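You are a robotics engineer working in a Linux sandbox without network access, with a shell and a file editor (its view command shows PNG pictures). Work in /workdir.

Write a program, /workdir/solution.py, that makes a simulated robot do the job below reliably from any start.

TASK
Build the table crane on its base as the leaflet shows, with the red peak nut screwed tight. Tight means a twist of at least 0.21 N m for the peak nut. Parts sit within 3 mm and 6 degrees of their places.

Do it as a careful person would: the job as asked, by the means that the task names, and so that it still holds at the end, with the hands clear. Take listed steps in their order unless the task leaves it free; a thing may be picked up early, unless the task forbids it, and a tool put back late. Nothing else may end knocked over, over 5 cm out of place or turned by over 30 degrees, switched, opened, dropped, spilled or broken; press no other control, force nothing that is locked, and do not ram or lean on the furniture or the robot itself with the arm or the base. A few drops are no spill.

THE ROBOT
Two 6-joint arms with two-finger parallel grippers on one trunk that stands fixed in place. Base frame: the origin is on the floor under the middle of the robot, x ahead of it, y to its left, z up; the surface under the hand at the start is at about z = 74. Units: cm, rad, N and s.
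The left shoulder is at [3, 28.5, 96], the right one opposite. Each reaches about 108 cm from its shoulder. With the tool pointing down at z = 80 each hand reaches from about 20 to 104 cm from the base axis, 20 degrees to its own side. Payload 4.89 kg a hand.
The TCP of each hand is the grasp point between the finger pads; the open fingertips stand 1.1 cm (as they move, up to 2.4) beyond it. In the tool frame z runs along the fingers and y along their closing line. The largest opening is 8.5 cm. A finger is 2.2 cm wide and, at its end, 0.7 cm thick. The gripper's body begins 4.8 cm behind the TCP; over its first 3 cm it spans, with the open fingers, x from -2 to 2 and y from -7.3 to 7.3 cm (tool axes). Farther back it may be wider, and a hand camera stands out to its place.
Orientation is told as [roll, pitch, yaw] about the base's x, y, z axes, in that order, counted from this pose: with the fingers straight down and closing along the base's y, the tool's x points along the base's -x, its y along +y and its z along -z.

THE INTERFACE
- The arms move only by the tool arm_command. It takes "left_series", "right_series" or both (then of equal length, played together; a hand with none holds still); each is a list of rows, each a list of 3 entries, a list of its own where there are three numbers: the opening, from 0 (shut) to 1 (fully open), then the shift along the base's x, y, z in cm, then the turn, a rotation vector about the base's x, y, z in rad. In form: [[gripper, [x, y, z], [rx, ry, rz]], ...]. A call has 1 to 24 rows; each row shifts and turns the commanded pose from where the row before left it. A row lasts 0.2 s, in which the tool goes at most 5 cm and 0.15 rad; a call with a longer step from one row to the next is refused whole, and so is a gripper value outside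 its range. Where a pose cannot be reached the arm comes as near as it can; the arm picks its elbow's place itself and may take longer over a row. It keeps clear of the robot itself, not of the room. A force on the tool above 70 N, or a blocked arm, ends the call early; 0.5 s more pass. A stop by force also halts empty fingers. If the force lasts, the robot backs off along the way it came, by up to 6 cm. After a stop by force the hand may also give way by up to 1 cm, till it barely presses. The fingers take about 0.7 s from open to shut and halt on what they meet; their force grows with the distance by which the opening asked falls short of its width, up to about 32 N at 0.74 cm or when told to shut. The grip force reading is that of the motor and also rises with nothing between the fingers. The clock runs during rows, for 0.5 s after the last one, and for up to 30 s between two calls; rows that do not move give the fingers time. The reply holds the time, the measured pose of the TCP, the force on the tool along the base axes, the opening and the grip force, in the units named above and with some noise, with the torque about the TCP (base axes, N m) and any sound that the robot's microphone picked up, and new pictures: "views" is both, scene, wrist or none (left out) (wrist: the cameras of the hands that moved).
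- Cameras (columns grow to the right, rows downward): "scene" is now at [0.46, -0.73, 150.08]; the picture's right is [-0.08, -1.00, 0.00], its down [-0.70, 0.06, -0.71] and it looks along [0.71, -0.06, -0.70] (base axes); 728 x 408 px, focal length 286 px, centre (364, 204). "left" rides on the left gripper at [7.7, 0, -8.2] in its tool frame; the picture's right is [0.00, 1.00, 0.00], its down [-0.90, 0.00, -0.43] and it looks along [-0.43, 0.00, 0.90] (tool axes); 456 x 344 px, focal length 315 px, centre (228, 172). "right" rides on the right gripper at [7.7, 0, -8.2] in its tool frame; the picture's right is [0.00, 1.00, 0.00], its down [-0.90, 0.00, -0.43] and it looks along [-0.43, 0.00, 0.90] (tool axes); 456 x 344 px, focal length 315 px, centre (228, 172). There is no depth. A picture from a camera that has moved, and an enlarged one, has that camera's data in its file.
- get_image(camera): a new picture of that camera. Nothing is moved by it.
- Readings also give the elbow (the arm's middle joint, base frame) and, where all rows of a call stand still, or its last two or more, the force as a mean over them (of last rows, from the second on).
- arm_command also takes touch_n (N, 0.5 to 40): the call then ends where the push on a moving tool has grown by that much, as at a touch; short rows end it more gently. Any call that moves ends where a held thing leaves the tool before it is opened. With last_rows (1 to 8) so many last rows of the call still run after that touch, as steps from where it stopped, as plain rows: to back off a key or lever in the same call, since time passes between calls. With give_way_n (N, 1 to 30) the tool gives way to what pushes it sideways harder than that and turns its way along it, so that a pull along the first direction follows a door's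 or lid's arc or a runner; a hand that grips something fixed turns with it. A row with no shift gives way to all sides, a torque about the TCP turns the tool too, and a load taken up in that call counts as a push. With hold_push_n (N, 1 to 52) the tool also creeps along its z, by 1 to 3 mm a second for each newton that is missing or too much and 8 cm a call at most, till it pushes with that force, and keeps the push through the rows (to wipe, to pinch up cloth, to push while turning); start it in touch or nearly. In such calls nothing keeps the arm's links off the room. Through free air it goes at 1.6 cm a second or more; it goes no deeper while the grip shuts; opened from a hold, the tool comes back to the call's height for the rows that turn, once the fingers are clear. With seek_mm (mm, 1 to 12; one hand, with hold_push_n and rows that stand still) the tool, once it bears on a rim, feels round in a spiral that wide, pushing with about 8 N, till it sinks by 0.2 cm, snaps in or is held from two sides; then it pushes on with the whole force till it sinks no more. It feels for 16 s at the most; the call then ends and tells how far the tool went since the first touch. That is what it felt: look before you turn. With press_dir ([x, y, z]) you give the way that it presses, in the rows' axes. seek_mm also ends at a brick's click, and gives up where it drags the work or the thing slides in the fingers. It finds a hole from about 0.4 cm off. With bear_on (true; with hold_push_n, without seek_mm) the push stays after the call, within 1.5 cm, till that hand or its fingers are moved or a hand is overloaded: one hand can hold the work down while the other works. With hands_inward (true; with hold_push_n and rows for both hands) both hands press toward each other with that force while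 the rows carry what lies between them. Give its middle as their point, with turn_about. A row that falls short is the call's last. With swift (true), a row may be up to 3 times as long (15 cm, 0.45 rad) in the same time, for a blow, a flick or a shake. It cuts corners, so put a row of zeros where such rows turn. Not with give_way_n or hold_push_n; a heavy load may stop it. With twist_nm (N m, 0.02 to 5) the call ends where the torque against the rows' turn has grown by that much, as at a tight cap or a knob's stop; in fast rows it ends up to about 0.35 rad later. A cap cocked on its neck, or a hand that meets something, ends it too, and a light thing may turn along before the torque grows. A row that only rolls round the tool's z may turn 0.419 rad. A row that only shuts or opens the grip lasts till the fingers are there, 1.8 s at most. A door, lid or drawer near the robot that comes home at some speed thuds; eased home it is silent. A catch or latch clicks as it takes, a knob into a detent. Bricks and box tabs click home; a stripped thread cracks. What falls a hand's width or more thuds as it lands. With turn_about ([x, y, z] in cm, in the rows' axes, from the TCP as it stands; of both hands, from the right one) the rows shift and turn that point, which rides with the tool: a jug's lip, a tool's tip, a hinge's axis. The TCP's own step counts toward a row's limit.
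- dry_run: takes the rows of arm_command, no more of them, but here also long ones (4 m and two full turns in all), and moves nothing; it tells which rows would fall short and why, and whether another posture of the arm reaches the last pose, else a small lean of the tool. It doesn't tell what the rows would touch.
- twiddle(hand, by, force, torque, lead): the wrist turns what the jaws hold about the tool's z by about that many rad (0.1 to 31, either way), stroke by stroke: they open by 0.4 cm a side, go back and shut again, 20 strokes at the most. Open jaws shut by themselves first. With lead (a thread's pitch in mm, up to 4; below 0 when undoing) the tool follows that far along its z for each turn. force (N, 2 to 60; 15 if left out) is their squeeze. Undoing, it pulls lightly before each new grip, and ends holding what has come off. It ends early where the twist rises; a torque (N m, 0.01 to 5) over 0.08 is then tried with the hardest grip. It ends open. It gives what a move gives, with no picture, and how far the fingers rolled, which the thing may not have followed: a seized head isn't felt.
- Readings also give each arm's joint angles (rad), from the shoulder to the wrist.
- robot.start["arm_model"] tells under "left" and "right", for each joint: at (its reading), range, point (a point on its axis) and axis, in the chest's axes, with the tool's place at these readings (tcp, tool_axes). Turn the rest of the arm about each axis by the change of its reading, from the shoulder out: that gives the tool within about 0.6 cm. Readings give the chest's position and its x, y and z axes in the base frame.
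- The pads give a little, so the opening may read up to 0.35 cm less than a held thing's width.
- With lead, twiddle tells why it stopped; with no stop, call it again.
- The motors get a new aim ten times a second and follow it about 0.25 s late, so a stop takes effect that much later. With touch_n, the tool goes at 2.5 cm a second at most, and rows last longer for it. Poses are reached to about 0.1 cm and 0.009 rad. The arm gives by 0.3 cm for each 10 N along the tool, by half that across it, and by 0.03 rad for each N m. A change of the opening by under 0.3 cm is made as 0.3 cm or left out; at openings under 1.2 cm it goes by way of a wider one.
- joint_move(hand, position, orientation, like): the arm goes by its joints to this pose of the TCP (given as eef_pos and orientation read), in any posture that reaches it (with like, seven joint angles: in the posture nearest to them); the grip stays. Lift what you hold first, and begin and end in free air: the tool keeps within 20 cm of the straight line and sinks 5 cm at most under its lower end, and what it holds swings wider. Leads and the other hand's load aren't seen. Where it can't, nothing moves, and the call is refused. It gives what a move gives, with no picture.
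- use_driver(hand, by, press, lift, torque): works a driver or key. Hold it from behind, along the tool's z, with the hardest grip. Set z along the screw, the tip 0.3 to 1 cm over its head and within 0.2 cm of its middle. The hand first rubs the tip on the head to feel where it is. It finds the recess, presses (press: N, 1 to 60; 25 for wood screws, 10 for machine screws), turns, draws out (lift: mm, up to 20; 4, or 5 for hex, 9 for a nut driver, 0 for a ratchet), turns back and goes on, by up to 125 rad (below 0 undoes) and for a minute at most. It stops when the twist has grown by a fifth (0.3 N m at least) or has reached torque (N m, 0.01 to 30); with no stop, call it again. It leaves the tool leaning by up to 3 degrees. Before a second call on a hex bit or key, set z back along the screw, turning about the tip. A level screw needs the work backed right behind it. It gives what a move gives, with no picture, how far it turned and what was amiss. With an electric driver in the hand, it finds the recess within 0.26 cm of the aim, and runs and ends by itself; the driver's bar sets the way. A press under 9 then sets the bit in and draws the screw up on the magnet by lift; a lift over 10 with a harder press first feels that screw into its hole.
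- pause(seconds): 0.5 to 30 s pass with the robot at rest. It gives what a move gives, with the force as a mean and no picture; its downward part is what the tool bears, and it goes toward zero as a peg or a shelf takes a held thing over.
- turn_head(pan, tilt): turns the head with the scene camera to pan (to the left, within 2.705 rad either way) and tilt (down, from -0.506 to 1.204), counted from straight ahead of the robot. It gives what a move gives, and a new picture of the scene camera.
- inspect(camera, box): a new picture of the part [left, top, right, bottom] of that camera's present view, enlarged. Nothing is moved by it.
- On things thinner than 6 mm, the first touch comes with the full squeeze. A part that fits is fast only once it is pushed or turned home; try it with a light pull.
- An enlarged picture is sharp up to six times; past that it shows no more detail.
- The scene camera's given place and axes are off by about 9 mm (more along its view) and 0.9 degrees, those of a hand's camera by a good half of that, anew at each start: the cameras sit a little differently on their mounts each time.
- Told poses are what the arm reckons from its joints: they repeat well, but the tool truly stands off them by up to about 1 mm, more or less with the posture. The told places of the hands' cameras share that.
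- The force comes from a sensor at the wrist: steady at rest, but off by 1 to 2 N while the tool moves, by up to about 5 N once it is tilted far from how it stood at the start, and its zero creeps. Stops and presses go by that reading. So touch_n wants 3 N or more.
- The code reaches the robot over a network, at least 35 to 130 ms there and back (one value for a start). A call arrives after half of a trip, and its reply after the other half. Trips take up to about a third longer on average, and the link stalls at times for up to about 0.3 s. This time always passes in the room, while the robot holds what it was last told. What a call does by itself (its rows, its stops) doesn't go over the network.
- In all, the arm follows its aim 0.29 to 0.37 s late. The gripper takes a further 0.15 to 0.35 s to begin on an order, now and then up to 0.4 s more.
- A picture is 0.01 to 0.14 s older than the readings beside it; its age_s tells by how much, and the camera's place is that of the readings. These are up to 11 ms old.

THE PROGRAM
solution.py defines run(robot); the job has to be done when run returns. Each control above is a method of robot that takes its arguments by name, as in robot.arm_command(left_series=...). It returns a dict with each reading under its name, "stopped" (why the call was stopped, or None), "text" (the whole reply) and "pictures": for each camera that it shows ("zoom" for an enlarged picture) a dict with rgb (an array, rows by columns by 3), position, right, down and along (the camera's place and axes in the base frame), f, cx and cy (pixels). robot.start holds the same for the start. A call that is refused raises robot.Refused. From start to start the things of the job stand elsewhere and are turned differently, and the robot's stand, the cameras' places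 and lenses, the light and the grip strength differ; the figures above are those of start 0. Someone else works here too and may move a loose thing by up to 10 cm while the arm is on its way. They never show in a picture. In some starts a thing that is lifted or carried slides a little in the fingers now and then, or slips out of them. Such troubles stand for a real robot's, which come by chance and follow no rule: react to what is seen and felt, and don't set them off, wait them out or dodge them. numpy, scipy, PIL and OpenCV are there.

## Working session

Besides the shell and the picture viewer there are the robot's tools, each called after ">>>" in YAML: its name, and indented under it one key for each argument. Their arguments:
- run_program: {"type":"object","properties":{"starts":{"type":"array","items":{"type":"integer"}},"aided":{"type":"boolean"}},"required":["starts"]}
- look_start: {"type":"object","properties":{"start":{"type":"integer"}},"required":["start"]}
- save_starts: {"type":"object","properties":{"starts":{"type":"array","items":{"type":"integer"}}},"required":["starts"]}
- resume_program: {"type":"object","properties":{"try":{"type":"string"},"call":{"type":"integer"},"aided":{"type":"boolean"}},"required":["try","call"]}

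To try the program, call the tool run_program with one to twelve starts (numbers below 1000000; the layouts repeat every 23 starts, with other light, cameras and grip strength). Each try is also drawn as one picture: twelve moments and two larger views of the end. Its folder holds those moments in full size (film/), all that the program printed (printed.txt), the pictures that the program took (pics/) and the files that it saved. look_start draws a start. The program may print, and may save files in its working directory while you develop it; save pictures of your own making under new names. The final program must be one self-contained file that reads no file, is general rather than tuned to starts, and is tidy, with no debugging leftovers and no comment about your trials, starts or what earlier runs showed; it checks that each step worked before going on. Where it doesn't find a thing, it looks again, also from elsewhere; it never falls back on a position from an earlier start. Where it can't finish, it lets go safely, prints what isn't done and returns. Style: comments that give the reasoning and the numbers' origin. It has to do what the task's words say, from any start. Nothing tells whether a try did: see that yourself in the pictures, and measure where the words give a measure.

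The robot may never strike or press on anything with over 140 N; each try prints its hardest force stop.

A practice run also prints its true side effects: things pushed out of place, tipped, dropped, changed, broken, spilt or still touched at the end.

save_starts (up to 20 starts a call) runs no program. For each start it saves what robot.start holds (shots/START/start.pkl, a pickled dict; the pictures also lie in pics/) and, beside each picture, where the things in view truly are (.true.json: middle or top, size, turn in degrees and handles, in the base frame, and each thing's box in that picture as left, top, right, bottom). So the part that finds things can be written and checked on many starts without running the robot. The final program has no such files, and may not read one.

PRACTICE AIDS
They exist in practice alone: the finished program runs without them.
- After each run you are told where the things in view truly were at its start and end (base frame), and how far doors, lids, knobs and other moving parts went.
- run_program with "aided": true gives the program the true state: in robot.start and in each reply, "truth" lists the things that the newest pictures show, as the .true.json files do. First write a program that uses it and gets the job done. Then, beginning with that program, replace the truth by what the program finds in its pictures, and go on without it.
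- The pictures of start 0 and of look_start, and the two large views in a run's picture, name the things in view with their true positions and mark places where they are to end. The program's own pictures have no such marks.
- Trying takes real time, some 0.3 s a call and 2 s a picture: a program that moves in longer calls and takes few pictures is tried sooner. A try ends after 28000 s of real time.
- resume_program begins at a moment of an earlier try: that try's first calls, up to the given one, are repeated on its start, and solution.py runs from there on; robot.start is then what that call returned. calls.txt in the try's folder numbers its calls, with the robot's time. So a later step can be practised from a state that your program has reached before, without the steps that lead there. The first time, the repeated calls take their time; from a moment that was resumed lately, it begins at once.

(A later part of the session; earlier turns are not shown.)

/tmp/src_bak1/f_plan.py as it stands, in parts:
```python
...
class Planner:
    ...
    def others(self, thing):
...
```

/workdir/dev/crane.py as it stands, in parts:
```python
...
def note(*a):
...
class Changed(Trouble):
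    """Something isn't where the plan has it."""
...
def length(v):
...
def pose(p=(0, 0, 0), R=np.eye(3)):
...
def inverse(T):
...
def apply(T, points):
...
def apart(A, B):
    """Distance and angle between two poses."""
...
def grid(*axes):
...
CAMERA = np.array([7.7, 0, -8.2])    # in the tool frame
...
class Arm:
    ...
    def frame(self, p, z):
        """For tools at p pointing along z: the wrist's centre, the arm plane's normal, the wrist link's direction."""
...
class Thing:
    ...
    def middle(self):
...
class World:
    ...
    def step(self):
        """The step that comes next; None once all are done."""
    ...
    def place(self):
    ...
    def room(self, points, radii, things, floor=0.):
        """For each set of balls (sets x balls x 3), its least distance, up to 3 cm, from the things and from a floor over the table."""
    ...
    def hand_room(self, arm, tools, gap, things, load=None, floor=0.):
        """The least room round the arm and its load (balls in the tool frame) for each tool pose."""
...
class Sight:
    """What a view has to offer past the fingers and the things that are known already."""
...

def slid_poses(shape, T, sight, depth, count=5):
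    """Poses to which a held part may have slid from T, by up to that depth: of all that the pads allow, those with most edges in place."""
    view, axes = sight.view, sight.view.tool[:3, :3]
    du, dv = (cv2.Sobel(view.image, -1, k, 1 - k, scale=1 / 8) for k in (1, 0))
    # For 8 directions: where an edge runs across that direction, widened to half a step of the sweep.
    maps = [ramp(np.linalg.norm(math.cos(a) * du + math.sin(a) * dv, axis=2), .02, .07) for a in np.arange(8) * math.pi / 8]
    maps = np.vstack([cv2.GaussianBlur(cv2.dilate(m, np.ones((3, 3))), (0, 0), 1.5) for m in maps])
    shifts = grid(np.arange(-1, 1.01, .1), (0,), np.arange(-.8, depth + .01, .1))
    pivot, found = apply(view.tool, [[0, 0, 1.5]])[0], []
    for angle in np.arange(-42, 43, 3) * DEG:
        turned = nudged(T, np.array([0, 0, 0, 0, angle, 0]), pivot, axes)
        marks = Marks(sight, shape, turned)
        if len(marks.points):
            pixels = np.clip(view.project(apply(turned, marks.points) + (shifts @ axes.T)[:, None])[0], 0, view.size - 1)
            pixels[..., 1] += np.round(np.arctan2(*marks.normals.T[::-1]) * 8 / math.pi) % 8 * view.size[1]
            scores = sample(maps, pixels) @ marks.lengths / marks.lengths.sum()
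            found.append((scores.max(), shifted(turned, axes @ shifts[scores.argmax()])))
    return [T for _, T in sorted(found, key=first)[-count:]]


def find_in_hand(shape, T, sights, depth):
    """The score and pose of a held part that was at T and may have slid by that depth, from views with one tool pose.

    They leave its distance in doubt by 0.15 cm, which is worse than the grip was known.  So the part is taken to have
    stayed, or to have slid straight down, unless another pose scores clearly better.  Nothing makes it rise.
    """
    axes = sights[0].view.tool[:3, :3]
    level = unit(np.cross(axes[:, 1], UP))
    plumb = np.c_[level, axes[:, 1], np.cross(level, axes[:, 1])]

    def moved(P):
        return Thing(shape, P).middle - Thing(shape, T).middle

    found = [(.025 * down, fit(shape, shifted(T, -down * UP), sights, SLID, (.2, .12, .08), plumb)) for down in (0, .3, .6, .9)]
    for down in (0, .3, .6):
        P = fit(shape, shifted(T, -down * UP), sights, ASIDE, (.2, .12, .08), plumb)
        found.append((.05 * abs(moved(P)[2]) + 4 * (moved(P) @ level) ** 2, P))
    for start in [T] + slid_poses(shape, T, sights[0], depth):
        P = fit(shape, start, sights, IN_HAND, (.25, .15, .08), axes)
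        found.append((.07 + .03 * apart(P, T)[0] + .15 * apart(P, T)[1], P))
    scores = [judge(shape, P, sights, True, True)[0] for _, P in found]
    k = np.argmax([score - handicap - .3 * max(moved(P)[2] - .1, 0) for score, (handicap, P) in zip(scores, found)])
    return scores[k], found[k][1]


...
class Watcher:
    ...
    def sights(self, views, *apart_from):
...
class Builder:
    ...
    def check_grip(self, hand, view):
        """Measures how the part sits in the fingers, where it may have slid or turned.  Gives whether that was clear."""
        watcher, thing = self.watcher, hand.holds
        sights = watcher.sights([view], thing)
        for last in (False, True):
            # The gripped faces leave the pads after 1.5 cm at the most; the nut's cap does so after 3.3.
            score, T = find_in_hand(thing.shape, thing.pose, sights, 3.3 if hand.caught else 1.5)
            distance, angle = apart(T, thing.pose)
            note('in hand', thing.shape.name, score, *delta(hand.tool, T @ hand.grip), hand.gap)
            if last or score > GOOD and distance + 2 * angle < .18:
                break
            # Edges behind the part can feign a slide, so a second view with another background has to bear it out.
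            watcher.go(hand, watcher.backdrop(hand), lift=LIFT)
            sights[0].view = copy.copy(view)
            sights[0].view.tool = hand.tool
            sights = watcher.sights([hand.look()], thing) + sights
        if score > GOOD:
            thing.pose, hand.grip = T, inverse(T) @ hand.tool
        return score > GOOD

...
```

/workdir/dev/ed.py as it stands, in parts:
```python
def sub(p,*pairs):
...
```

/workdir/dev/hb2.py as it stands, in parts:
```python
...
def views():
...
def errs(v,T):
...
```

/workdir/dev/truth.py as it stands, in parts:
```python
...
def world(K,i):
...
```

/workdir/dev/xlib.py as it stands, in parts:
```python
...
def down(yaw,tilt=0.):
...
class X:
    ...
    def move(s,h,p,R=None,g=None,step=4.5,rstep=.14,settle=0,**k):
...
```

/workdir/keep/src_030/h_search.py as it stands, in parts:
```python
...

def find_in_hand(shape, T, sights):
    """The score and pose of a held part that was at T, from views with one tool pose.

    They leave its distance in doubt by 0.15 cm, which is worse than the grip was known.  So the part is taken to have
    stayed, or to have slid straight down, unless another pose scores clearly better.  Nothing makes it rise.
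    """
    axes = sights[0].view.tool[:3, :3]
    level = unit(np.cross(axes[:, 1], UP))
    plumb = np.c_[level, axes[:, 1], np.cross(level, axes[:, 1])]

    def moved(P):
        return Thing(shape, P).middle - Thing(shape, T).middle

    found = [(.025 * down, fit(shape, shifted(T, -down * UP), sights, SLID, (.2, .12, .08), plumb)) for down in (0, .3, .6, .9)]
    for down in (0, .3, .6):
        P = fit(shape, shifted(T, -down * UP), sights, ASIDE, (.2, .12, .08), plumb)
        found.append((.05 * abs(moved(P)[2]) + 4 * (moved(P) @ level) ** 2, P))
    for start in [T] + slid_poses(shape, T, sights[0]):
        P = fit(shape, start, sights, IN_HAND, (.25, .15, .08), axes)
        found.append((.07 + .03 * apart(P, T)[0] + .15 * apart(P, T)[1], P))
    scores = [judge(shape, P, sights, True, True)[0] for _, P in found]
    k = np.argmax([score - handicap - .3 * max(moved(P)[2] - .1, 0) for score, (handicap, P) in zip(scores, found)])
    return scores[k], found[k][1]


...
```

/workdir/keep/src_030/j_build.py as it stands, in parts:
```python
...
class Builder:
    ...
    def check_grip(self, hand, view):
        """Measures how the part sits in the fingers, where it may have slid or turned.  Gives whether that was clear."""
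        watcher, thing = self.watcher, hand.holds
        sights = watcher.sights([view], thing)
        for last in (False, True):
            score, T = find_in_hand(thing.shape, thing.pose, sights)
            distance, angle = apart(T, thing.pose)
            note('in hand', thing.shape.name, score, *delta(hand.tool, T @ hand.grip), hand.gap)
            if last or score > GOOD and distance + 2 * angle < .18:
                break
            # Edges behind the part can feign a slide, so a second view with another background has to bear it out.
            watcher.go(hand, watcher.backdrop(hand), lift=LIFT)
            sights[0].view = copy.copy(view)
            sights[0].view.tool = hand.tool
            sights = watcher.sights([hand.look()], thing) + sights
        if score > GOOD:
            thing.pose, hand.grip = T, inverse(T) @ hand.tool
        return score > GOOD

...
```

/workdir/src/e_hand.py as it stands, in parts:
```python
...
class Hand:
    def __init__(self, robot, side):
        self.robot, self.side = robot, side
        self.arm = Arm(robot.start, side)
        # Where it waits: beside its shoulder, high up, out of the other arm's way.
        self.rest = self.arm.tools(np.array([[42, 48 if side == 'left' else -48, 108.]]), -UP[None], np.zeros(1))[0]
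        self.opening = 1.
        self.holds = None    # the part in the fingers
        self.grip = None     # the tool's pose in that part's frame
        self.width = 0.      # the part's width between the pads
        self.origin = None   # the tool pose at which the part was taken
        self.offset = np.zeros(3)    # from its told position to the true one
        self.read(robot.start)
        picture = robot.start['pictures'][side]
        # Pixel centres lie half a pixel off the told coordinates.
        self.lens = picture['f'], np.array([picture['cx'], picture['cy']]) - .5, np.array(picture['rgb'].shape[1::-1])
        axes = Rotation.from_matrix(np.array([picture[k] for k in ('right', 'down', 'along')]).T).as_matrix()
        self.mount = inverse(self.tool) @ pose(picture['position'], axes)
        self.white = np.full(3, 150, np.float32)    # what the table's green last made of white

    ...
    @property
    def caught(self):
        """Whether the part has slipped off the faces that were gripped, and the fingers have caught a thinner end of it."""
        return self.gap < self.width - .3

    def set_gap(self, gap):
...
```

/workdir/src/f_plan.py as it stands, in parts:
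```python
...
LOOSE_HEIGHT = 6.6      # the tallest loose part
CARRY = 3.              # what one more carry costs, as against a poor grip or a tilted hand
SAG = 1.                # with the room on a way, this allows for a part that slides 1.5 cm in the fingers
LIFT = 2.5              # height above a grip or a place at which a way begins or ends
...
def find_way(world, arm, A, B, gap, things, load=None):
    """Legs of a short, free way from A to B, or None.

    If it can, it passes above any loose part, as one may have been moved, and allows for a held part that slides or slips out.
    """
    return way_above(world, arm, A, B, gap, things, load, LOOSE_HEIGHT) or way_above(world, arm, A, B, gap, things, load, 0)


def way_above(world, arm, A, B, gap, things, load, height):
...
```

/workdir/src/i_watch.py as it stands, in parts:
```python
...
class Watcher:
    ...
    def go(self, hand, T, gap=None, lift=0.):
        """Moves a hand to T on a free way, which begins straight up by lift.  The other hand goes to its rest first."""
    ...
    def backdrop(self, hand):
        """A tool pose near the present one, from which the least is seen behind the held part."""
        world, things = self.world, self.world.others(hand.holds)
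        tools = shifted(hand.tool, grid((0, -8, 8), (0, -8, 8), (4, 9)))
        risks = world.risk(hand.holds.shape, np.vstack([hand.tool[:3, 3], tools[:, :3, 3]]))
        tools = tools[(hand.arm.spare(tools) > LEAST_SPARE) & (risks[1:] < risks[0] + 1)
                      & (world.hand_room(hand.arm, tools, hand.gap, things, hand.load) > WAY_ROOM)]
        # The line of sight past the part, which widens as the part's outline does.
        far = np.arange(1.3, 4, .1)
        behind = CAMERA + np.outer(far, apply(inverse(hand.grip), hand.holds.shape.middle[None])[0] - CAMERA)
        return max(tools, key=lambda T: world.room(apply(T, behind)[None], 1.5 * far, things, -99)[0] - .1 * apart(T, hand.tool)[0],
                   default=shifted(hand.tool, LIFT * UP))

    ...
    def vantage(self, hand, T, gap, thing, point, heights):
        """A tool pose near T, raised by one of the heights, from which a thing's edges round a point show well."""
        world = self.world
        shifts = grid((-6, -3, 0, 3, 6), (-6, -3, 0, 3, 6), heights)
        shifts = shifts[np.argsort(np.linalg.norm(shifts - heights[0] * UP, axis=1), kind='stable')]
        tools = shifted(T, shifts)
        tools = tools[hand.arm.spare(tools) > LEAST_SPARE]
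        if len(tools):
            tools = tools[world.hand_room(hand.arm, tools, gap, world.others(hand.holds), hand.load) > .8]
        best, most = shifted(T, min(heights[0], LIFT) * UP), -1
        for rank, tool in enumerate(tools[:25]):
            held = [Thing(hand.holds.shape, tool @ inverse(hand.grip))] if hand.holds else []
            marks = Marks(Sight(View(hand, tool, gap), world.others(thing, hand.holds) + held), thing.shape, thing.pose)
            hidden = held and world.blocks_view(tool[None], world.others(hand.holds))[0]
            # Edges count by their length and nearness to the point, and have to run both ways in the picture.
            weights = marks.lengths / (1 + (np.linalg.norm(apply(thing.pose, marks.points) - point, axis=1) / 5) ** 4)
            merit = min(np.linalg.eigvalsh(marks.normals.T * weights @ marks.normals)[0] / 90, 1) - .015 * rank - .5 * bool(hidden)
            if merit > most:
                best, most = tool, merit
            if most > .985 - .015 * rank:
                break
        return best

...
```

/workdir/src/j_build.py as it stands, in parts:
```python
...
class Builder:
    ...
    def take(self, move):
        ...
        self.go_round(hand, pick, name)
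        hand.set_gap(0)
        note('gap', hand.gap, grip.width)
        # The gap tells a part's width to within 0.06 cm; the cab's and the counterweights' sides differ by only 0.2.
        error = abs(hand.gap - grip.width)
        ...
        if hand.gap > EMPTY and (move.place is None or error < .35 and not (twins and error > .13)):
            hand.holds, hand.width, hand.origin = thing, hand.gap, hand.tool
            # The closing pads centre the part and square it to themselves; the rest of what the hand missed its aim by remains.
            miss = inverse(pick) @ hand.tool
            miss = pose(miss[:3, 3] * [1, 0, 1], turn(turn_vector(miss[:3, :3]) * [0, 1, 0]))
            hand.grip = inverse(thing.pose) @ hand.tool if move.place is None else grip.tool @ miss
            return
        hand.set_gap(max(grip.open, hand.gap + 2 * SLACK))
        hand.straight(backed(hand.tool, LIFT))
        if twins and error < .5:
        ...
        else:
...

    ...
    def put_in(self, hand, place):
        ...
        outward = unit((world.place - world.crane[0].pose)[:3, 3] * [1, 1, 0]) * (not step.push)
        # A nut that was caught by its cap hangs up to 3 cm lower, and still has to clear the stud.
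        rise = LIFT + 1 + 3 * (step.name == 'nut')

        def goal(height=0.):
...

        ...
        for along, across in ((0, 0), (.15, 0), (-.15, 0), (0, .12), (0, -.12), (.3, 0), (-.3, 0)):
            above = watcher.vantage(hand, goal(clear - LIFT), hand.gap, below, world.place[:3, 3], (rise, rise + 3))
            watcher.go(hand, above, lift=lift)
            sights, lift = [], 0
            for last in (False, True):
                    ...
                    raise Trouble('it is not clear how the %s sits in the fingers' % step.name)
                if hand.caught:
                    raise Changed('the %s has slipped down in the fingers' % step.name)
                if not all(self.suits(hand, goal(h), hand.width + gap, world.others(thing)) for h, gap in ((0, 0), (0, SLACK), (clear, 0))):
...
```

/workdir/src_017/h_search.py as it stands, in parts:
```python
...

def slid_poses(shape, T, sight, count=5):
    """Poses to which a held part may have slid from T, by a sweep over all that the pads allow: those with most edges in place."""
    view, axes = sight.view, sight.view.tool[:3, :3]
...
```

```bash
cd /workdir; cat src/a_head.py | sed -n 1,125p; cat src/d_world.py
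```

```text
"""Builds the table crane.

The hand cameras find the parts by fitting measured models of them to the
pictures.  A planner picks hand, grip and way for each part, and sets a part
down for a new grip where one grip can't serve both ends.  Each part is looked
at before it is taken, in the hand above its place, and again once it is there.

Units are cm, rad and N.  A pose is a 4 x 4 matrix in the robot's base frame.
"""
import collections
import copy
import functools
import itertools
import math

import cv2
import numpy as np
from scipy.optimize import least_squares
from scipy.spatial import ConvexHull
from scipy.spatial.transform import Rotation

UP = np.array([0., 0., 1.])
DEG = math.pi / 180


def note(*a):
    pass


def delta(A, B):
    return (inverse(A) @ B)[:3, 3], turn_vector((inverse(A) @ B)[:3, :3]) / DEG


class Trouble(Exception):
    """A step went wrong; the text says how."""
    weight = 3    # how much of the patience with one step it uses up


class Changed(Trouble):
    """Something isn't where the plan has it."""
    weight = 1


class Dropped(Changed):
    def __init__(self, thing):
        super().__init__('the %s has left the fingers' % thing.shape.name)
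        self.thing = thing


class Stuck(Trouble):
    """Trying again is unlikely to help."""
    weight = 15


def first(pair):
    return pair[0]


# ------------------------------------------------------------ rigid motions

def unit(v):
    v = np.asarray(v, float)
    return v / np.maximum(np.linalg.norm(v, axis=-1, keepdims=True), 1e-12)


def length(v):
    return float(np.linalg.norm(v))


def turn(vector):
    """Rotation matrix of a rotation vector (or of a stack of them)."""
    return Rotation.from_rotvec(vector).as_matrix()


def turn_vector(R):
    return Rotation.from_matrix(R).as_rotvec()


def pose(p=(0, 0, 0), R=np.eye(3)):
    p, R = np.asarray(p, float), np.asarray(R, float)
    T = np.zeros(np.broadcast_shapes(p.shape[:-1], R.shape[:-2]) + (4, 4))
    T[..., :3, :3], T[..., :3, 3], T[..., 3, 3] = R, p, 1
    return T


def spin(angle):
    """Pose (or stack of poses) turned about z."""
    return pose(R=turn(np.multiply.outer(angle, UP)))


def inverse(T):
    R = np.swapaxes(T[..., :3, :3], -1, -2)
    return pose(-(R @ T[..., :3, 3:])[..., 0], R)


def apply(T, points):
    return np.asarray(points) @ np.swapaxes(T[..., :3, :3], -1, -2) + T[..., None, :3, 3]


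def shifted(T, d):
    return pose(T[..., :3, 3] + d, T[..., :3, :3])


def turned_about(T, point, R):
    return pose(point) @ pose(R=R) @ pose(-np.asarray(point)) @ T


def apart(A, B):
    """Distance and angle between two poses."""
    return length(A[:3, 3] - B[:3, 3]), length(turn_vector(A[:3, :3].T @ B[:3, :3]))


def lean(T):
    """Angle between a pose's z axis and the vertical."""
    return np.arccos(np.clip(T[..., 2, 2], -1, 1))


def swing(a, b):
    """The least rotation that takes the unit vector a to b."""
    axis = np.cross(a, b)
    if length(axis) < 1e-9:
        axis = np.cross(a, [.6, .8, 0])
    return turn(unit(axis) * math.acos(np.clip(np.dot(a, b), -1, 1)))


# ------------------------------------------------- the table and what is on it

class Step:
    """One part of the crane: its kind, the earlier part that takes it, and its place in that part's frame."""

    def __init__(self, name, on, at, depth, push):
        self.name, self.on, self.at = name, on, np.array(at, float)
        self.depth = depth    # how far it slides from the first possible touch to its seat
        self.push = push      # the force to seat it with; none beside the tower's axis, where 1 N would tip the tower


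# The leaflet's order.  The base is part 0; its x runs along the jib, its FRONT stripe is at -y.
# Winch, cab and hook share one picture.  The hook comes last of them, as it needs the others' weight to balance it.
STEPS = [Step('slab', 0, (5.8, 0, 1), 2.8, 12), Step('slab', 0, (-5.8, 0, 1), 2.8, 12),
         Step('slab', 0, (5.8, 0, 2.6), 1.2, 12), Step('slab', 0, (-5.8, 0, 2.6), 1.2, 12),
         Step('mast', 0, (0, 0, 1.6), 1.2, 12), Step('mast', 5, (0, 0, 5.4), 1.2, 10), Step('mast', 6, (0, 0, 5.4), 1.2, 10),
         Step('deck', 7, (0, 0, 5.4), 1.2, 10), Step('jib', 8, (0, 0, 2.3), 3.2, 8), Step('nut', 9, (0, 0, 2.2), 1, 3),
         Step('winch', 9, (-5.7, 0, .4), .8, 0), Step('cab', 8, (0, -3.9, 2.3), 1, 0), Step('hook', 9, (17.5, 0, 1), 5, 0),
         Step('counterweight', 9, (-8.95, 0, .4), .8, 0), Step('counterweight', 9, (-10.75, 0, .4), .8, 0)]
COUNTS = collections.Counter(['base', 'stand'] + [step.name for step in STEPS])
MAST, JIB, NUT = 5, 9, 10    # the numbers in the crane of the first mast, the jib and the nut
SEATED = .35                 # under half of the shallowest fit's depth
THREAD = .75                 # the nut meets its thread this far above its seat


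def heading(T):
    return math.atan2(T[1, 0], T[0, 0])


def upright(T, z=None):
    """A pose without its lean; at another height, if one is given."""
    return shifted(spin(heading(T)), np.r_[T[:2, 3], T[2, 3] if z is None else z])


def seat(step, below):
    """A step's pose on the part below: upright, whatever that part's slight lean."""
    return shifted(spin(heading(below)), apply(below, step.at[None])[0])


def last_turn(shape):
    """The number of the last step that could want a part of this kind."""
    return max(number for number, step in enumerate(STEPS, 1) if step.name == shape.name)


class Thing:
    """One part, where it is believed to be."""

    def __init__(self, shape, T, resting=True):
        self.shape, self.pose = shape, T
        self.resting = resting    # it lies flat on the table or in its place, as against leaning on something
        self.vague = False        # its pose is a guess, or a proper grip on it keeps failing

    @property
    def bottom(self):
        return apply(self.pose, self.shape.corners)[:, 2].min()

    @property
    def middle(self):
        return apply(self.pose, self.shape.middle[None])[0]

    @property
    def balls(self):
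        return apply(self.pose, self.shape.balls[:, :3])[None], self.shape.balls[:, 3]


class World:
    def __init__(self, table):
        self.table = table
        self.kit = make_kit()
        self.things = []
        self.crane = []                  # the base and the parts built on it, in order
        self.steps = STEPS
        self.spots = np.zeros((0, 2))    # places on the table where a part may be set down
        self.insets = 0 * CELLS[..., 0]  # for each cell, how far it lies inside the table's edge

    def begin(self, base):
        """Starts the crane.  Of the two counterweights, the one farther from the robot goes in first: the fingers then lean away from it."""
        self.crane = [base]
        self.steps = STEPS if base.pose[0, 0] > 0 else STEPS[:-2] + STEPS[:-3:-1]

    def risk(self, shape, points):
        """By how much a part that fell at these points could overrun the table's edge."""
        i, j = np.clip(2 * (points[:, :2] - CELLS[0, 0]), 0, np.subtract(self.insets.shape, 1)).round().astype(int).T
        return np.maximum(shape.stray - self.insets[i, j], 0)

    def all(self, name):
        return [t for t in self.things if t.shape.name == name]

    def loose(self, name=None):
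        return [t for t in self.things if t.shape.grips and t not in self.crane and name in (None, t.shape.name)]

    def others(self, *things):
        return [t for t in self.things if t not in things]

    def foreseen(self, base=None):
        """The whole crane as it will stand; on the base where it is, or on one at another pose."""
        parts = list(self.crane) if base is None else [Thing(self.kit['base'], base)]
        for step in self.steps[len(parts) - 1:]:
            parts.append(Thing(self.kit[step.name], seat(step, parts[step.on].pose)))
        return parts

    @property
    def step(self):
        """The step that comes next; None once all are done."""
        return self.steps[len(self.crane) - 1] if 0 < len(self.crane) <= len(STEPS) else None

    @property
    def place(self):
        return seat(self.step, self.crane[self.step.on].pose)

    def sits(self, shape, T):
        """Whether a part at T is the next step's and sits in its place."""
        T, place = shape.likest(T, self.place), self.place
        aside, height = length(T[:2, 3] - place[:2, 3]), T[2, 3] - place[2, 3]
        askew = lean(T) if shape.round else apart(T, place)[1]
        return shape.name == self.step.name and askew < 5 * DEG and aside < SEATED and -SEATED < height < SEATED + THREAD * (shape.name == 'nut')

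    def adopt(self, thing):
        """Counts a part as built in, if it sits in the next step's place.  Gives whether it does."""
        if not self.sits(thing.shape, thing.pose):
            return False
        name, T = thing.shape.name, thing.shape.likest(thing.pose, self.place)
        # The jib hangs a little askew until the nut is tight; the other parts sit level.
        thing.pose = T if name == 'jib' else upright(T, None if name == 'nut' else self.place[2, 3])
        thing.resting = True
        self.crane.append(thing)
        return True

    def lay(self, shape, T):
        """A loose part at T.  If that is about one of its rests on the table, it is set right on the table."""
        T = shape.likest(T, np.eye(4))
        # A round part's rests are listed for its x side.
        thing = Thing(shape, T @ spin(math.atan2(-T[2, 1], -T[2, 0])) if shape.round else T)
        down = min(shape.downs.reshape(-1, 3) @ thing.pose[:3, :3].T, key=lambda down: down[2])
        thing.resting = down[2] < -math.cos(5 * DEG) and abs(thing.bottom - self.table) < .35
        if thing.resting:
            thing.pose = turned_about(thing.pose, thing.middle, swing(down, -UP))
            thing.pose = shifted(thing.pose, (self.table - thing.bottom) * UP)
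        return thing

    def awkward(self):
        """The loose parts that lean or lie on something, or are where the crane is to stand; the topmost first."""
        crane = self.foreseen()
        things = [t for t in self.loose() if t.vague or not t.resting or self.part_room(t, crane[:last_turn(t.shape) + 1]) < .3]
        return sorted(things, key=lambda t: -t.bottom - .5 * t.middle[2])

    def shift(self, thing, T):
        """Gives a thing a new pose, and takes along what is built on it."""
        change, thing.pose = T @ inverse(thing.pose), T
        for step, part in zip(self.steps, self.crane[1:]):
            if self.crane[step.on] is thing:
                self.shift(part, change @ part.pose)

    def room(self, points, radii, things, floor=0.):
        """For each set of balls (sets x balls x 3), its least distance, up to 3 cm, from the things and from a floor over the table."""
        # The table's height is known best of all, so room above it counts double.
        room = np.minimum(2 * (points[..., 2] - radii - self.table - np.reshape(floor, (-1, 1))) - .15, 3)
        for thing in things:
            near = np.linalg.norm(points - thing.middle, axis=-1) < thing.shape.radius + radii + 3
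            if near.any():
                prisms = thing.shape.prisms
                local = apply(inverse(thing.pose), points[near])[:, None] - prisms[:, :3]
                distance = prism_distance(local, prisms[:, 3:6], prisms[:, 6]).min(1)
                room[near] = np.minimum(room[near], distance - np.broadcast_to(radii, near.shape)[near])
        return room.min(-1)

    def part_room(self, thing, things):
        return self.room(*thing.balls, things, -9)[0]

    def hand_room(self, arm, tools, gap, things, load=None, floor=0.):
        """The least room round the arm and its load (balls in the tool frame) for each tool pose."""
        if len(tools) > 200:
            return np.concatenate([self.hand_room(arm, tools[k:k + 200], gap, things, load, np.resize(floor, len(tools))[k:k + 200])
                                   for k in range(0, len(tools), 200)])
        balls = hand_balls(gap) if load is None else np.vstack([hand_balls(gap), load])
        centres, radii = arm.balls(tools)
        points = np.concatenate([apply(tools, balls[:, :3]), centres], 1)
        return self.room(points, np.r_[balls[:, 3], radii + .7], things, floor)

    def blocks_view(self, tools, things):
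        """For each tool pose, whether something stands between the hand's camera and the pads."""
        sight_line = np.linspace(CAMERA, [2, 0, 0], 9)
        return self.room(apply(tools, sight_line), np.full(9, .3), things) < .5


def carried(shape, tool_in_part):
    """The balls of a held part, in the tool frame."""
    return np.c_[apply(inverse(tool_in_part), shape.balls[:, :3]), shape.balls[:, 3]]
```

```bash
cd /workdir; cat dev/hb4.py; echo ------; cat dev/hb2.py; echo -----; cat dev/mocks.sh; echo ----; cat dev/vt.py; ls runs | tail -40
```

```text
from hb2 import *
import crane
J=crane.judge
def job(k):
    out=[]
    for i,v in enumerate(views()):
        if i%2!=k: continue
        row=[i,v.run,v.n,v.held.shape.name,errs(v,v.held.pose)]
        for held in (False,True):
            crane.judge=lambda a,b,c,d=False,e=False: J(a,b,c,d,held)
            s,T=find_in_hand(v.held.shape,v.held.pose,[Sight(v,[t for t in v.things if t is not v.held])])
            row.append((s,*errs(v,T),apart(T,v.held.pose)))
        out.append(row)
    return out
if __name__=='__main__':
    R=sorted(sum(mp.Pool(2).map(job,(0,1)),[]))
    for i,run,n,name,(e0,a0),A,B in R:
        if length(A[1]-B[1])>.06 or min(A[0],B[0])<.52 or length(B[1])>.25: print(run,n,name[:4],'prior',e0.round(2),'%.0f'%a0,*['| %.2f %s %.0f'%(x[0],x[1].round(2),x[2]) for x in (A,B)])
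    for name in('slab','counterweight'):
        for k in (5,6):
            E=np.array([r[k][1] for r in R if r[3]==name]); S=np.array([r[k][0] for r in R if r[3]==name])
            print(name,len(E),E.mean(0).round(3),E.std(0).round(3),np.percentile(S,[0,2,10,50]).round(2),'second look',np.mean([r[k][0]<.5 or r[k][3][0]+2*r[k][3][1]>.18 for r in R if r[3]==name]).round(3))
------
"""Development only: in-hand benchmark."""
from err import *
import multiprocessing as mp
def views():
    for run,n,tag,rgb,side,mount,lens,white,tool,gap,table,things,x in pickle.load(open('/tmp/hb.pkl','rb')):
        h=FH(); h.side,h.mount,h.lens,h.white=side,mount,lens,white
        v=View(h,tool,gap).expose(rgb); v.run,v.n,v.tag,v.rgb,v.x=run,n,tag,rgb,x
        v.things=[Thing(K[a],b) for a,b,c in things]; v.held=next(t for t,c in zip(v.things,things) if c[2]); yield v
def errs(v,T):
    y=v.tool[:3,1]; A=np.array([unit(np.cross(y,UP)),y,UP]); t=Thing(v.held.shape,T)
    l=lean(T)/DEG; tl=v.x['tilt']
    return A@(v.x['centre']-cen(t)),min(abs(l-tl),abs(180-l-tl))
def job(k):
    out=[]
    for i,v in enumerate(views()):
        if i%2!=k: continue
        s,T=find_in_hand(v.held.shape,v.held.pose,[Sight(v,[t for t in v.things if t is not v.held])])
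        out.append((i,v.run,v.n,v.held.shape.name,s,*errs(v,v.held.pose),*errs(v,T),apart(T,v.held.pose)))
    return out
if __name__=='__main__':
    R=sorted(sum(mp.Pool(2).map(job,(0,1)),[]))
    for i,run,n,name,s,e0,a0,e1,a1,ap in R:
        if max(length(e0),length(e1))>.2 or max(a0,a1)>2.5: print(i,run,n,name,'%.2f'%s,'prior',e0.round(2),'%.0f'%a0,'-> ',e1.round(2),'%.0f'%a1,' BAD'*int(length(e1)>.2 or a1>2.5))
    for name in K:
        E=np.array([r[7] for r in R if r[3]==name])
        if len(E): print(name,len(E),E.mean(0).round(2),E.std(0).round(2))
-----
#!/bin/bash
# mocks.sh DROP MOVE lay:seed ...
d=$1; m=$2; shift 2
printf '%s\n' "$@" | xargs -P 2 -I{} bash -c 'a={}; timeout 900 python /workdir/dev/mock.py ${a%:*} ${a#*:} '$d' '$m' > /tmp/mock_${a/:/_}.txt 2>&1'
for a in "$@"; do echo "== $a"; cat /tmp/mock_${a/:/_}.txt | cut -c1-150; done
----
"""Development only: views from recorded runs."""
import sys; sys.path.insert(0,'/workdir/dev')
from crane import *
import crane,rec,truth,pickle,time,copy
from sheet import sheet
np.set_printoptions(precision=3,suppress=True,linewidth=200)
K=make_kit()
class FH: pass
def load(run,ns=None):
    """n -> view, with .things (Thing list) and .held"""
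    L=rec.load(run); S=L[0][2]; H={}
    for side in('left','right'): H[side]=Hand(type('R',(),{'start':S}),side)
    V={};n=0
    for i,(name,k,r,tag) in enumerate(L[1:]):
        if name=='note': note=k; continue
        n+=1
        if name=='get_image' and (ns is None or n in ns):
            _,side,tool,gap,things,mount,table=note; h=copy.copy(H[side]); h.tool,h.gap,h.mount=tool,gap,mount
            v=View(h,tool,gap).expose(r['pictures'][side]['rgb']); H[side].white=h.white; v.tag=tag; v.n=n; v.table=table; v.rgb=r['pictures'][side]['rgb']
            v.things=[Thing(K[a],b) for a,b,c in things]; v.held=next((t for t,x in zip(v.things,things) if x[2]),None); v.truth=r.get('truth'); V[n]=v
    return V
def canvas(v,s=2,g=.8):
    im=cv2.resize((255*np.clip(v.image*.6,0,1)**g).astype('uint8'),None,fx=s,fy=s,interpolation=cv2.INTER_CUBIC)
    cv2.putText(im,str(v.n),(3,20),0,.7,(255,0,255),1,cv2.LINE_AA); return im
def draw(im,v,shape,T,sight=None,s=2,col=None):
    m=Marks(sight or Sight(v,[]),shape,T).match(.1)
    for p,st,o in zip(v.project(apply(T,m.points))[0],m.strength,m.offsets):
        c=col or ((0,255,255) if st>.5 and abs(o)<1.5 else (255,0,255) if st>.5 else (255,255,255))
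        cv2.circle(im,tuple(np.round(((p+.5)*s-.5)*16).astype(int)),12,c,-1,cv2.LINE_AA,4)
    return im
027_start57
027_start58
027_start59
027_start60
028_start60
028_start61
028_start62
028_start63
028_start64
028_start65
028_start69
029_start20
029_start21
029_start22
029_start72
029_start73
029_start74
029_start75
031_start20
031_start43
031_start44
031_start45
031_start72
031_start76
031_start77
032_start72
mock_0_1
mock_10_2
mock_10_4
mock_11_2
mock_13_1
mock_14_2
mock_1_1
mock_2_2
mock_3_1
mock_4_0
mock_6_1
mock_7_1
mock_9_2
mock_9_3
```

```bash
cd /workdir; cp -r src keep/src_032; ls -la /tmp/hb.pkl; cat dev/ed.py; ls dev; cat dev/err.py | head -40; cat dev/hb1.py 2>/dev/null | head -40
```

```text
-rw-r--r-- 1 agent agent 143246901 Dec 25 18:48 /tmp/hb.pkl
def sub(p,*pairs):
    p='/workdir/src/'+p; s=open(p).read()
    for a,b in pairs:
        assert s.count(a)==1,(p,a,s.count(a)); s=s.replace(a,b)
    open(p,'w').write(s)
def between(p,a,b,new):
    p='/workdir/src/'+p; s=open(p).read()
    i=s.index(a); j=s.index(b,i) if b else len(s)
    open(p,'w').write(s[:i]+new+s[j:])
__pycache__
bias.pkl
cal1.pkl
col0.py
crane.py
crane014.py
digest.py
drops.py
ed.py
err.py
ex.py
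final_err.py
fit0.py
fit1.pkl
fit19.pkl
fit2.pkl
fixed.pkl
g13.py
geo.py
harness.py
hb.py
hb2.py
hb3.py
hb4.py
k72.py
leaf_probe.py
mock.py
mocks.sh
models0.py
mounts.pkl
near.py
nutyaw.py
rb.py
rec.py
replay.py
sag1.py
sheet.py
show.py
slides.pkl
smoke.py
snap.py
strip.py
stub.py
t1.py
t10.py
t11.py
t12.py
t13.py
t2.py
t3.py
t4.py
t5.py
t6.py
t7.py
t8.py
t9.py
truth.py
tt.py
twist.py
vt.py
xlib.py
"""Development only: believed against true positions of the held part and the part below, in the tool's level frame."""
from vt import *
NAMES=dict(slab='ballast slab',mast='mast section',deck='slewing deck',jib='crane jib',cab='crane cab',winch='crane winch',hook='hook block',nut='peak nut',counterweight='counterweight',base='crane base')
def cen(t):
    c=np.vstack([c for c,_ in t.shape.pieces]); m=(c.min(0)+c.max(0))/2
    return apply(t.pose,m[None])[0]
def true(v,t):
    c=[x for x in v.truth if x['name']==NAMES[t.shape.name]]
    return min(c,key=lambda x:length(x['centre']-cen(t))) if c else None
if __name__=='__main__':
  for run in sys.argv[1].split(','):
    V=load(run); print(run)
    for n,v in V.items():
        if v.held is not None and v.held.shape.name in sys.argv[2:] and v.tag in('ease_in','sag'):
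            y=v.tool[:3,1]; A=np.array([unit(np.cross(y,UP)),y,UP]); x=true(v,v.held)
            out=[n,v.held.shape.name,'tilt %.0f'%(tilts(v.tool)/DEG),'true-believed',(A@(x['centre']-cen(v.held))).round(2),x['tilt']]
            for t in v.things:
                if t.shape.name in('deck','jib') and true(v,t): out+=[t.shape.name,(A@(true(v,t)['centre']-cen(t))).round(2),true(v,t)['tilt']]
            print(*out)
```

```bash
cd /workdir; cat dev/hb.py; python - <<'EOF'
import sys; sys.path.insert(0,'dev')
from ed import *
sub('h_search.py',
("def slid_poses(shape, T, sight, depth, count=5):\n    \"\"\"Poses to which a held part may have slid from T, by up to that depth: of all that the pads allow, those with most edges in place.\"\"\"",
 "def slid_poses(shape, T, sight, count=5):\n    \"\"\"Poses to which a held part may have slid from T: of all that the pads allow, those with most edges in place.\"\"\""),
("    shifts = grid(np.arange(-1, 1.01, .1), (0,), np.arange(-.8, depth + .01, .1))\n",
 "    # A part leaves the pads when it has slid by their width to one side; the nut's cap still catches 3.3 cm down.\n    shifts = grid(np.arange(-2.2, 2.21, .1), (0,), np.arange(-.8, 3.31, .1))\n"),
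("def find_in_hand(shape, T, sights, depth):\n    \"\"\"The score and pose of a held part that was at T and may have slid by that depth, from views with one tool pose.",
 "def find_in_hand(shape, T, sights):\n    \"\"\"The score and pose of a held part that was at T, from views with one tool pose."),
("slid_poses(shape, T, sights[0], depth)","slid_poses(shape, T, sights[0])"))
sub('j_build.py',
("            # The gripped faces leave the pads after 1.5 cm at the most; the nut's cap does so after 3.3.\n            score, T = find_in_hand(thing.shape, thing.pose, sights, 3.3 if hand.caught else 1.5)",
 "            score, T = find_in_hand(thing.shape, thing.pose, sights)"))
EOF
cp dev/crane.py dev/crane032.py; ./build.sh
cat > dev/hb5.py <<'EOF'
from hb2 import *
import crane032
def job(k):
    out=[]
    for i,v in enumerate(views()):
        if i%2!=k: continue
        row=[i,v.run,v.n,v.held.shape.name,errs(v,v.held.pose)]
        for f in (lambda a,b,c: crane032.find_in_hand(a,b,c,1.5), find_in_hand):
            t=time.process_time()
            s,T=f(v.held.shape,v.held.pose,[Sight(v,[t for t in v.things if t is not v.held])])
            row.append((s,*errs(v,T),apart(T,v.held.pose),time.process_time()-t))
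        out.append(row)
    return out
if __name__=='__main__':
    R=sorted(sum(mp.Pool(2).map(job,(0,1)),[]))
    for i,run,n,name,(e0,a0),A,B in R:
        if length(A[1]-B[1])>.04 or abs(A[2]-B[2])>1: print(run,n,name[:4],'prior',e0.round(2),'%.0f'%a0,*['| %.2f %s %.0f'%(x[0],x[1].round(2),x[2]) for x in (A,B)])
    print(len(R),[np.mean([r[k][4] for r in R]) for k in (5,6)])
EOF
cd dev; time python hb5.py
```

```text
"""Development only: in-hand benchmark data."""
from err import *
import os
if __name__=='__main__':
    out=[]
    for run in sys.argv[1:]:
        V=load(run)
        for n,v in V.items():
            if v.held is not None and v.tag in('put_in','put_down','check_grip') and v.truth and true(v,v.held) and v.held.shape.name in os.environ.get('ONLY',v.held.shape.name).split() and v.held.shape.name!='base':
                x=true(v,v.held); out.append((run,n,v.tag,v.rgb,v.hand.side,v.hand.mount,v.hand.lens,v.hand.white,v.tool,v.gap,v.table,[(t.shape.name,t.pose,t is v.held) for t in v.things],x))
        print(run,len(out),flush=True)
    pickle.dump(out,open('/tmp/hb.pkl','wb'))
020_start9/ 400 coun prior [ 0.09 -0.06 -0.24] 0 | 0.89 [ 0.16 -0.08 -0.27] 2 | 0.89 [ 0.15 -0.07 -0.22] 2
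302 [np.float64(0.3313961829966885), np.float64(0.8096492469569536)]
real	2m59.557s
user	5m27.834s
sys	0m24.414s
```

```bash
cd /workdir/dev; ONLY="cab winch hook nut mast deck jib" python hb.py 028_start60/ 028_start61/ 028_start62/ 028_start63/ 031_start43/ 031_start44/ 031_start72/ 031_start76/ 032_start72/ 2>&1 | tail -3; time python hb5.py
```

```text
031_start72/ 157
031_start76/ 176
032_start72/ 197
031_start72/ 262 nut prior [ 0.27 -0.05 -2.63] 1 | 0.75 [ 0.5  -0.07 -1.03] 21 | 0.86 [ 0.01 -0.07 -0.03] 0
031_start72/ 264 nut prior [ 0.29 -0.03 -2.65] 1 | 0.64 [ 1.06 -0.06 -1.81] 6 | 0.87 [ 0.07 -0.04 -0.12] 0
031_start72/ 266 nut prior [ 0.92 -0.06 -2.13] 9 | 0.83 [ 0.22 -0.08 -0.31] 4 | 0.86 [ 0.05 -0.06 -0.01] 0
032_start72/ 256 nut prior [ 0.29 -0.   -2.58] 1 | 0.76 [ 0.57 -0.05 -0.95] 3 | 0.87 [ 0.19 -0.03 -0.2 ] 3
032_start72/ 360 cab prior [ 0.25  0.01 -1.94] 24 | 0.58 [ 0.25 -0.03 -0.95] 24 | 0.84 [ 0.11 -0.07  0.01] 0
032_start72/ 362 cab prior [ 0.21  0.07 -1.97] 25 | 0.61 [ 0.21  0.02 -1.11] 25 | 0.78 [ 0.84  0.06 -0.31] 1
197 [np.float64(0.6350838551776647), np.float64(2.40038577451269)]
real	5m18.541s
user	9m48.047s
sys	0m16.856s
```

```bash
cd /workdir; python - <<'EOF'
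import sys; sys.path.insert(0,'dev')
from ed import *
sub('e_hand.py',
("""    def caught(self):
        \"\"\"Whether the part has slipped off the faces that were gripped, and the fingers have caught a thinner end of it.\"\"\"
        return self.gap < self.width - .3
""","""    def slipped(self):
        \"\"\"Whether the pads have only a corner of the part left, or have caught a thinner end of it.\"\"\"
        return length(apply(inverse(self.tool), self.holds.middle[None])[0] - self.middle) > 1.5 or self.gap < self.width - .3
"""),
("        self.origin = None   # the tool pose at which the part was taken\n",
 "        self.origin = None   # the tool pose at which the part was taken\n        self.middle = None   # where the part's middle then was, in the tool frame\n"))
sub('j_build.py',
("            hand.holds, hand.width, hand.origin = thing, hand.gap, hand.tool\n",
 "            hand.holds, hand.width, hand.origin = thing, hand.gap, hand.tool\n            hand.middle = apply(inverse(pick), thing.middle[None])[0]\n"),
("""        # A nut that was caught by its cap hangs up to 3 cm lower, and still has to clear the stud.
        rise = LIFT + 1 + 3 * (step.name == 'nut')
""",""),
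("""            above = watcher.vantage(hand, goal(clear - LIFT), hand.gap, below, world.place[:3, 3], (rise, rise + 3))
            watcher.go(hand, above, lift=lift)
""","""            # A part that has slid on the way may hang 3 cm lower, so the first stop is well above its place.
            watcher.go(hand, watcher.vantage(hand, goal(clear - LIFT), hand.gap, below, world.place[:3, 3], (6.5, 9.5)), lift=lift)
"""),
("                if hand.caught:\n                    raise Changed('the %s has slipped down in the fingers' % step.name)",
 "                if hand.slipped:\n                    raise Changed('the %s has slipped too far in the fingers' % step.name)"))
sub('i_watch.py',
("""            tools = tools[world.hand_room(hand.arm, tools, gap, world.others(hand.holds), hand.load) > .8]
""","""            room = world.hand_room(hand.arm, tools, gap, world.others(hand.holds), hand.load)
            # A held part may have slid to one side by 2 cm.
            tools = tools[room > np.clip(room.max() - .3, .8, 2.3 if hand.holds else .8)]
"""))
sub('f_plan.py',
("SAG = 1.                # with the room on a way, this allows for a part that slides 1.5 cm in the fingers",
 "SAG = 2.                # with the room on a way, this allows for a part that slides 3 cm in the fingers"))
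EOF
./build.sh; grep -n "caught" src/*.py; cat dev/mock.py | head -150
```

```text
src/e_hand.py:95:        """Whether the pads have only a corner of the part left, or have caught a thinner end of it."""
"""Development only: a crude stand-in for the robot, to catch slips in the program's logic.  mock.py LAYOUT SEED DROP_RATE [MOVE_RATE]"""
from vt import *
import harness,os
COL=dict(orange=(1.55,.8,.27),red=(1.3,.3,.28),yellow=(1.5,1.3,.3),blue=(.25,.5,1.1),stone=(.85,.85,.85),white=(1.45,1.45,1.45),dark=(.5,.5,.52),black=(.2,.2,.2),any=(1.05,1.05,1.05))
LIGHT=unit([-.35,.25,.9])
class Mock:
    class Refused(Exception): pass
    def __init__(s,lay,seed,drop,move=0):
        s.start=pickle.load(open('/workdir/shots/0/start.pkl','rb')); s.w=truth.world(K,lay); s.rng=np.random.default_rng(seed); s.drop=drop; s.move=move; s.t=0
        s.h={k:Hand(s,k) for k in('left','right')}; s.rolled=0; s.fall=None
        for h in s.h.values(): h.gap=FULL_GAP
    def reply(s,stopped=None):
        r=dict(t=s.t,stopped=stopped,pictures={})
        for k,h in s.h.items():
            r.update({k+'_eef_pos':h.tool[:3,3].copy(),k+'_orientation':Rotation.from_matrix(h.tool[:3,:3]@FINGERS_DOWN).as_euler('xyz'),k+'_finger_gap':h.gap,k+'_wrist_force':[0,0,0],k+'_torque':[0,0,0]})
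        return r
    def settle(s,t,T,tumble=False):
        w=s.w; sh=t.shape
        if t is w.crane[0]: t.pose=upright(T,74); return
        if w.step and w.step.name==sh.name and not tumble:
            P=sh.likest(T,w.place); d=(P-w.place)[:3,3]
            if length(d[:2])<.3 and d[2]<1.2 and lean(P)<.1: t.pose=shifted(w.place,THREAD*UP*(sh.name=='nut')); w.crane.append(t); return
        D=sh.downs.reshape(-1,3); k=s.rng.integers(len(D)) if tumble and s.rng.random()<.6 else (D@-T[2,:3]).argmax()
        c=apply(T,sh.middle[None])[0]; T=turned_about(T,c,swing(T[:3,:3]@D[k],-UP)); T=shifted(T,(74-Thing(sh,T).bottom)*UP)
        for r in np.arange(0,30,.1):
            P=shifted(T,np.r_[s.rng.normal(size=2)*r,0])
            if w.part_room(Thing(sh,P),w.others(t))>-.1 and Thing(sh,P).middle[0]>62: break
        t.pose=P
    def fingers(s,h,gap):
        w=s.w
        if h.holds and gap>h.gap+.1: t,h.holds=h.holds,None; s.settle(t,t.pose)
        if not h.holds:
            for t in w.things if gap<h.gap else ():
                if not t.shape.grips: continue
                p=apply(inverse(h.tool)@t.pose,t.shape.skin); tip=fingertip(max(h.gap-1,1.3))
                p=p[(np.abs(p[:,0])<1.1)&(np.abs(p[:,1])<h.gap/2+.3)&(p[:,2]<tip)&(p[:,2]>tip-3.75)]
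                if len(p)>3 and np.ptp(p[:,1])>gap:
                    h.gap=np.ptp(p[:,1]); s.fixed=t in w.crane[1:] and t.shape.name=='nut' and s.rolled>0
                    if t in w.crane[1:] and not s.fixed: w.crane=w.crane[:w.crane.index(t)]
                    if s.fixed: return
                    t.pose=shifted(t.pose,-h.tool[:3,1]*(p[:,1].max()+p[:,1].min())/2); h.holds,h.grip=t,inverse(t.pose)@h.tool
                    s.fall=s.rng.uniform(3,25) if s.rng.random()<s.drop and t is not w.crane[0] else None
                    return
            h.gap=gap
    def arm_command(s,left_series=None,right_series=None,touch_n=None,**o):
        h=s.h['left' if left_series else 'right']; rows=left_series or right_series; w=s.w; assert len(rows)<=24
        if s.rng.random()<s.move and not h.holds and not touch_n and len(rows)>3 and s.t>100 and w.loose():
            t=min(w.loose(),key=lambda t:length(t.middle-h.tool[:3,3]-np.sum([r[1] for r in rows],0)))
            s.settle(t,shifted(t.pose,np.r_[s.rng.uniform(-6,6,2),0])); crane.note('MOCK moved',t.shape.name,t.middle)
        s.t+=.9
        for g,d,r in rows:
            assert length(d)<=5 and length(r)<=.15 and 0<=g<=1,(g,d,r)
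            s.fingers(h,g*FULL_GAP); s.t+=.2
            for _ in range(4):
                h.tool=pose(h.tool[:3,3]+np.array(d)/4,turn(np.array(r)/4)@h.tool[:3,:3]); t=h.holds
                if not t: continue
                t.pose=h.tool@inverse(h.grip)
                if s.fall is not None:
                    s.fall-=length(d)/4
                    if s.fall<0: h.holds=None; h.gap=0; s.settle(t,t.pose,True); crane.note('MOCK dropped',t.shape.name,t.middle,lean(t.pose)/DEG); return s.reply('the held thing left the tool')
                floor=74
                if w.step and w.step.name==t.shape.name and length((t.shape.likest(t.pose,w.place)-w.place)[:2,3])<.5: floor=Thing(t.shape,w.place).bottom+THREAD*(t.shape.name=='nut')
                if d[2]<0 and t.bottom<floor-.05 and touch_n: return s.reply('force')
        return s.reply()
    def twiddle(s,hand,by,**o):
        w=s.w; nut=w.crane[NUT]; go=min(by,37.5-s.rolled); s.rolled+=go; nut.pose=shifted(nut.pose,-go*THREAD/37.5*UP); s.h[hand].gap=3.6; s.t+=4.5*abs(go)
        return dict(s.reply('the twist at the wrist rose to the torque asked for' if go<by else None),**{'fingers rolled':go})
    def get_image(s,camera):
        h=s.h[camera]; v=View(h,h.tool,h.gap); eye=v.camera[:3,3]; W,Hh=v.size
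        rays=v.rays(np.dstack(np.meshgrid(np.arange(W),np.arange(Hh))).astype(float))
        depth=(74-eye[2])/np.minimum(rays[...,2],-1e-6); p=eye+rays*depth[...,None]
        on=(p[...,0]>58)&(p[...,0]<135)&(np.abs(p[...,1])<75); im=np.where(on[...,None],TABLE_COLOUR,[.6,.5,.42]).astype(np.float32); depth[~on]=999
        for t in s.w.things:
            e=apply(inverse(t.pose),eye[None])[0]; hulls=list(t.shape.hulls)
            if t.shape.name=='nut': hulls.append((np.unique(ConvexHull(t.shape.pieces[2][0]).equations.round(5),axis=0),t.shape.pieces[2][0],'red'))
            for planes,corners,colour in hulls:
                px=v.project(apply(t.pose,corners))[0]; (u0,v0),(u1,v1)=np.clip([px.min(0),px.max(0)+2],0,v.size).astype(int)
                if u1>u0 and v1>v0:
                    R=rays[v0:v1,u0:u1]@t.pose[:3,:3]; f=entry(planes,e,R); near=f<depth[v0:v1,u0:u1]
                    q=e+R[near]*f[near][:,None]; n=planes[(q@planes[:,:3].T+planes[:,3]).argmax(1),:3]@t.pose[:3,:3].T
                    depth[v0:v1,u0:u1][near]=f[near]; im[v0:v1,u0:u1][near]=(.62+.42*(n@LIGHT).clip(-.3,1))[:,None]*np.array((1.6,1.6,1.6) if t.shape.name=='leaflet' else COL[colour])
        for t in s.w.things:
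            E=t.shape.edges; E=E[(E[:,6:9]==E[:,9:12]).all(1)] if len(E) else E
            if len(E):
                P=apply(t.pose,np.concatenate([E[:,:3]+k*E[:,3:6] for k in np.linspace(-.1,.1,7)])); px,d=v.project(P); px=px.round().astype(int); ok=((px>=0)&(px<v.size)).all(1); px,d=px[ok],d[ok]
                ok=depth[px[:,1],px[:,0]]>d-.1; im[px[ok,1],px[ok,0]]*=.5
        balls=np.vstack([pad_balls(h.gap),gripper_balls(h.gap)]); px,far=v.project(apply(h.tool,balls[:,:3])); fd=np.full(depth.shape,999,np.float32)
        for i in np.argsort(-far):
            if far[i]>4: cv2.circle(fd,tuple(int(x) for x in px[i]),int(v.f*balls[i,3]/far[i]),far[i],-1)
        im[fd<depth]=.2; im=cv2.GaussianBlur(im,(0,0),.6)*140+s.rng.normal(0,2,im.shape); s.t+=.1
        return dict(s.reply(),pictures={camera:dict(rgb=im.clip(0,255).astype('uint8'))})
if __name__=='__main__':
    lay,seed=map(int,sys.argv[1:3]); d='/workdir/runs/mock_%d_%d'%(lay,seed); os.makedirs(d,exist_ok=True); os.chdir(d)
    m=Mock(lay,seed,*map(float,sys.argv[3:])); harness.run(m,limit=4000); print('MOCK',lay,seed,'built',len(m.w.crane)-1,'rolled',m.rolled)
```

```bash
cd /workdir; python - <<'EOF'
import sys; sys.path.insert(0,'dev')
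from ed import *
sub('e_hand.py',
("""    @property
    def slipped(self):
""","""    @property
    def middle(self):
        \"\"\"The held part's middle, in the tool frame.\"\"\"
        return apply(inverse(self.grip), self.holds.shape.middle[None])[0]

    @property
    def slipped(self):
"""),
("length(apply(inverse(self.tool), self.holds.middle[None])[0] - self.middle) > 1.5","length(self.middle - self.centred) > 1.5"),
("        self.middle = None   # where the part's middle then was, in the tool frame\n","        self.centred = None  # where the part's middle then was, in the tool frame\n"))
sub('j_build.py',
("            hand.middle = apply(inverse(pick), thing.middle[None])[0]\n",""),
("if move.place is None else grip.tool @ miss\n","if move.place is None else grip.tool @ miss\n            hand.centred = hand.middle\n"))
sub('i_watch.py',("apply(inverse(hand.grip), hand.holds.shape.middle[None])[0] - CAMERA","hand.middle - CAMERA"))
sub('f_plan.py',("""    return way_above(world, arm, A, B, gap, things, load, LOOSE_HEIGHT) or way_above(world, arm, A, B, gap, things, load, 0)
""","""    return way_above(world, arm, A, B, gap, things, load, LOOSE_HEIGHT) or note('unwary', load is not None) or way_above(world, arm, A, B, gap, things, load, 0)
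"""))
EOF
./build.sh; time dev/mocks.sh 0 0 3:1 10:2 2>&1 | tail; grep -c "unwary" runs/mock_3_1/notes.txt runs/mock_10_2/notes.txt; grep -B2 -A2 "unwary True" runs/mock_3_1/notes.txt runs/mock_10_2/notes.txt | cut -c1-170 | head -80
```

```text
== 3:1
356 773s The crane is built and its nut is tight.
calls 357 t 777.350000000019 cpu 188 real 189 MB 403
MOCK 3 1 built 15 rolled 37.5
== 10:2
392 825s The crane is built and its nut is tight.
calls 393 t 829.5500000000187 cpu 227 real 225 MB 399
MOCK 10 2 built 15 rolled 37.5
runs/mock_3_1/notes.txt:3
runs/mock_10_2/notes.txt:0
runs/mock_3_1/notes.txt-262   613  137 seated winch 0.76 1.59 [0.07 -0.01 -0.00] [-0.28 -0.38 -0.15]
runs/mock_3_1/notes.txt-262   613  139 unwary False
runs/mock_3_1/notes.txt:262   613  141 unwary True
runs/mock_3_1/notes.txt-262   613  141 move right cab True 1.40 40.00 40.00 
runs/mock_3_1/notes.txt-262   613  141 way 1 3.00 8.53
--
runs/mock_3_1/notes.txt-271   635  142 gap 3.03 3.00
runs/mock_3_1/notes.txt-271   635  142 draw in [0.00] False
runs/mock_3_1/notes.txt:271   635  143 unwary True
runs/mock_3_1/notes.txt-271   635  144 way 3 1.39 3.03
runs/mock_3_1/notes.txt-274   643  144 built deck 0.73 0.49 [-0.00 -0.01 -0.00] [0.04 -0.03 -0.02]
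real	3m47.740s
user	6m58.620s
sys	0m1.779s
```

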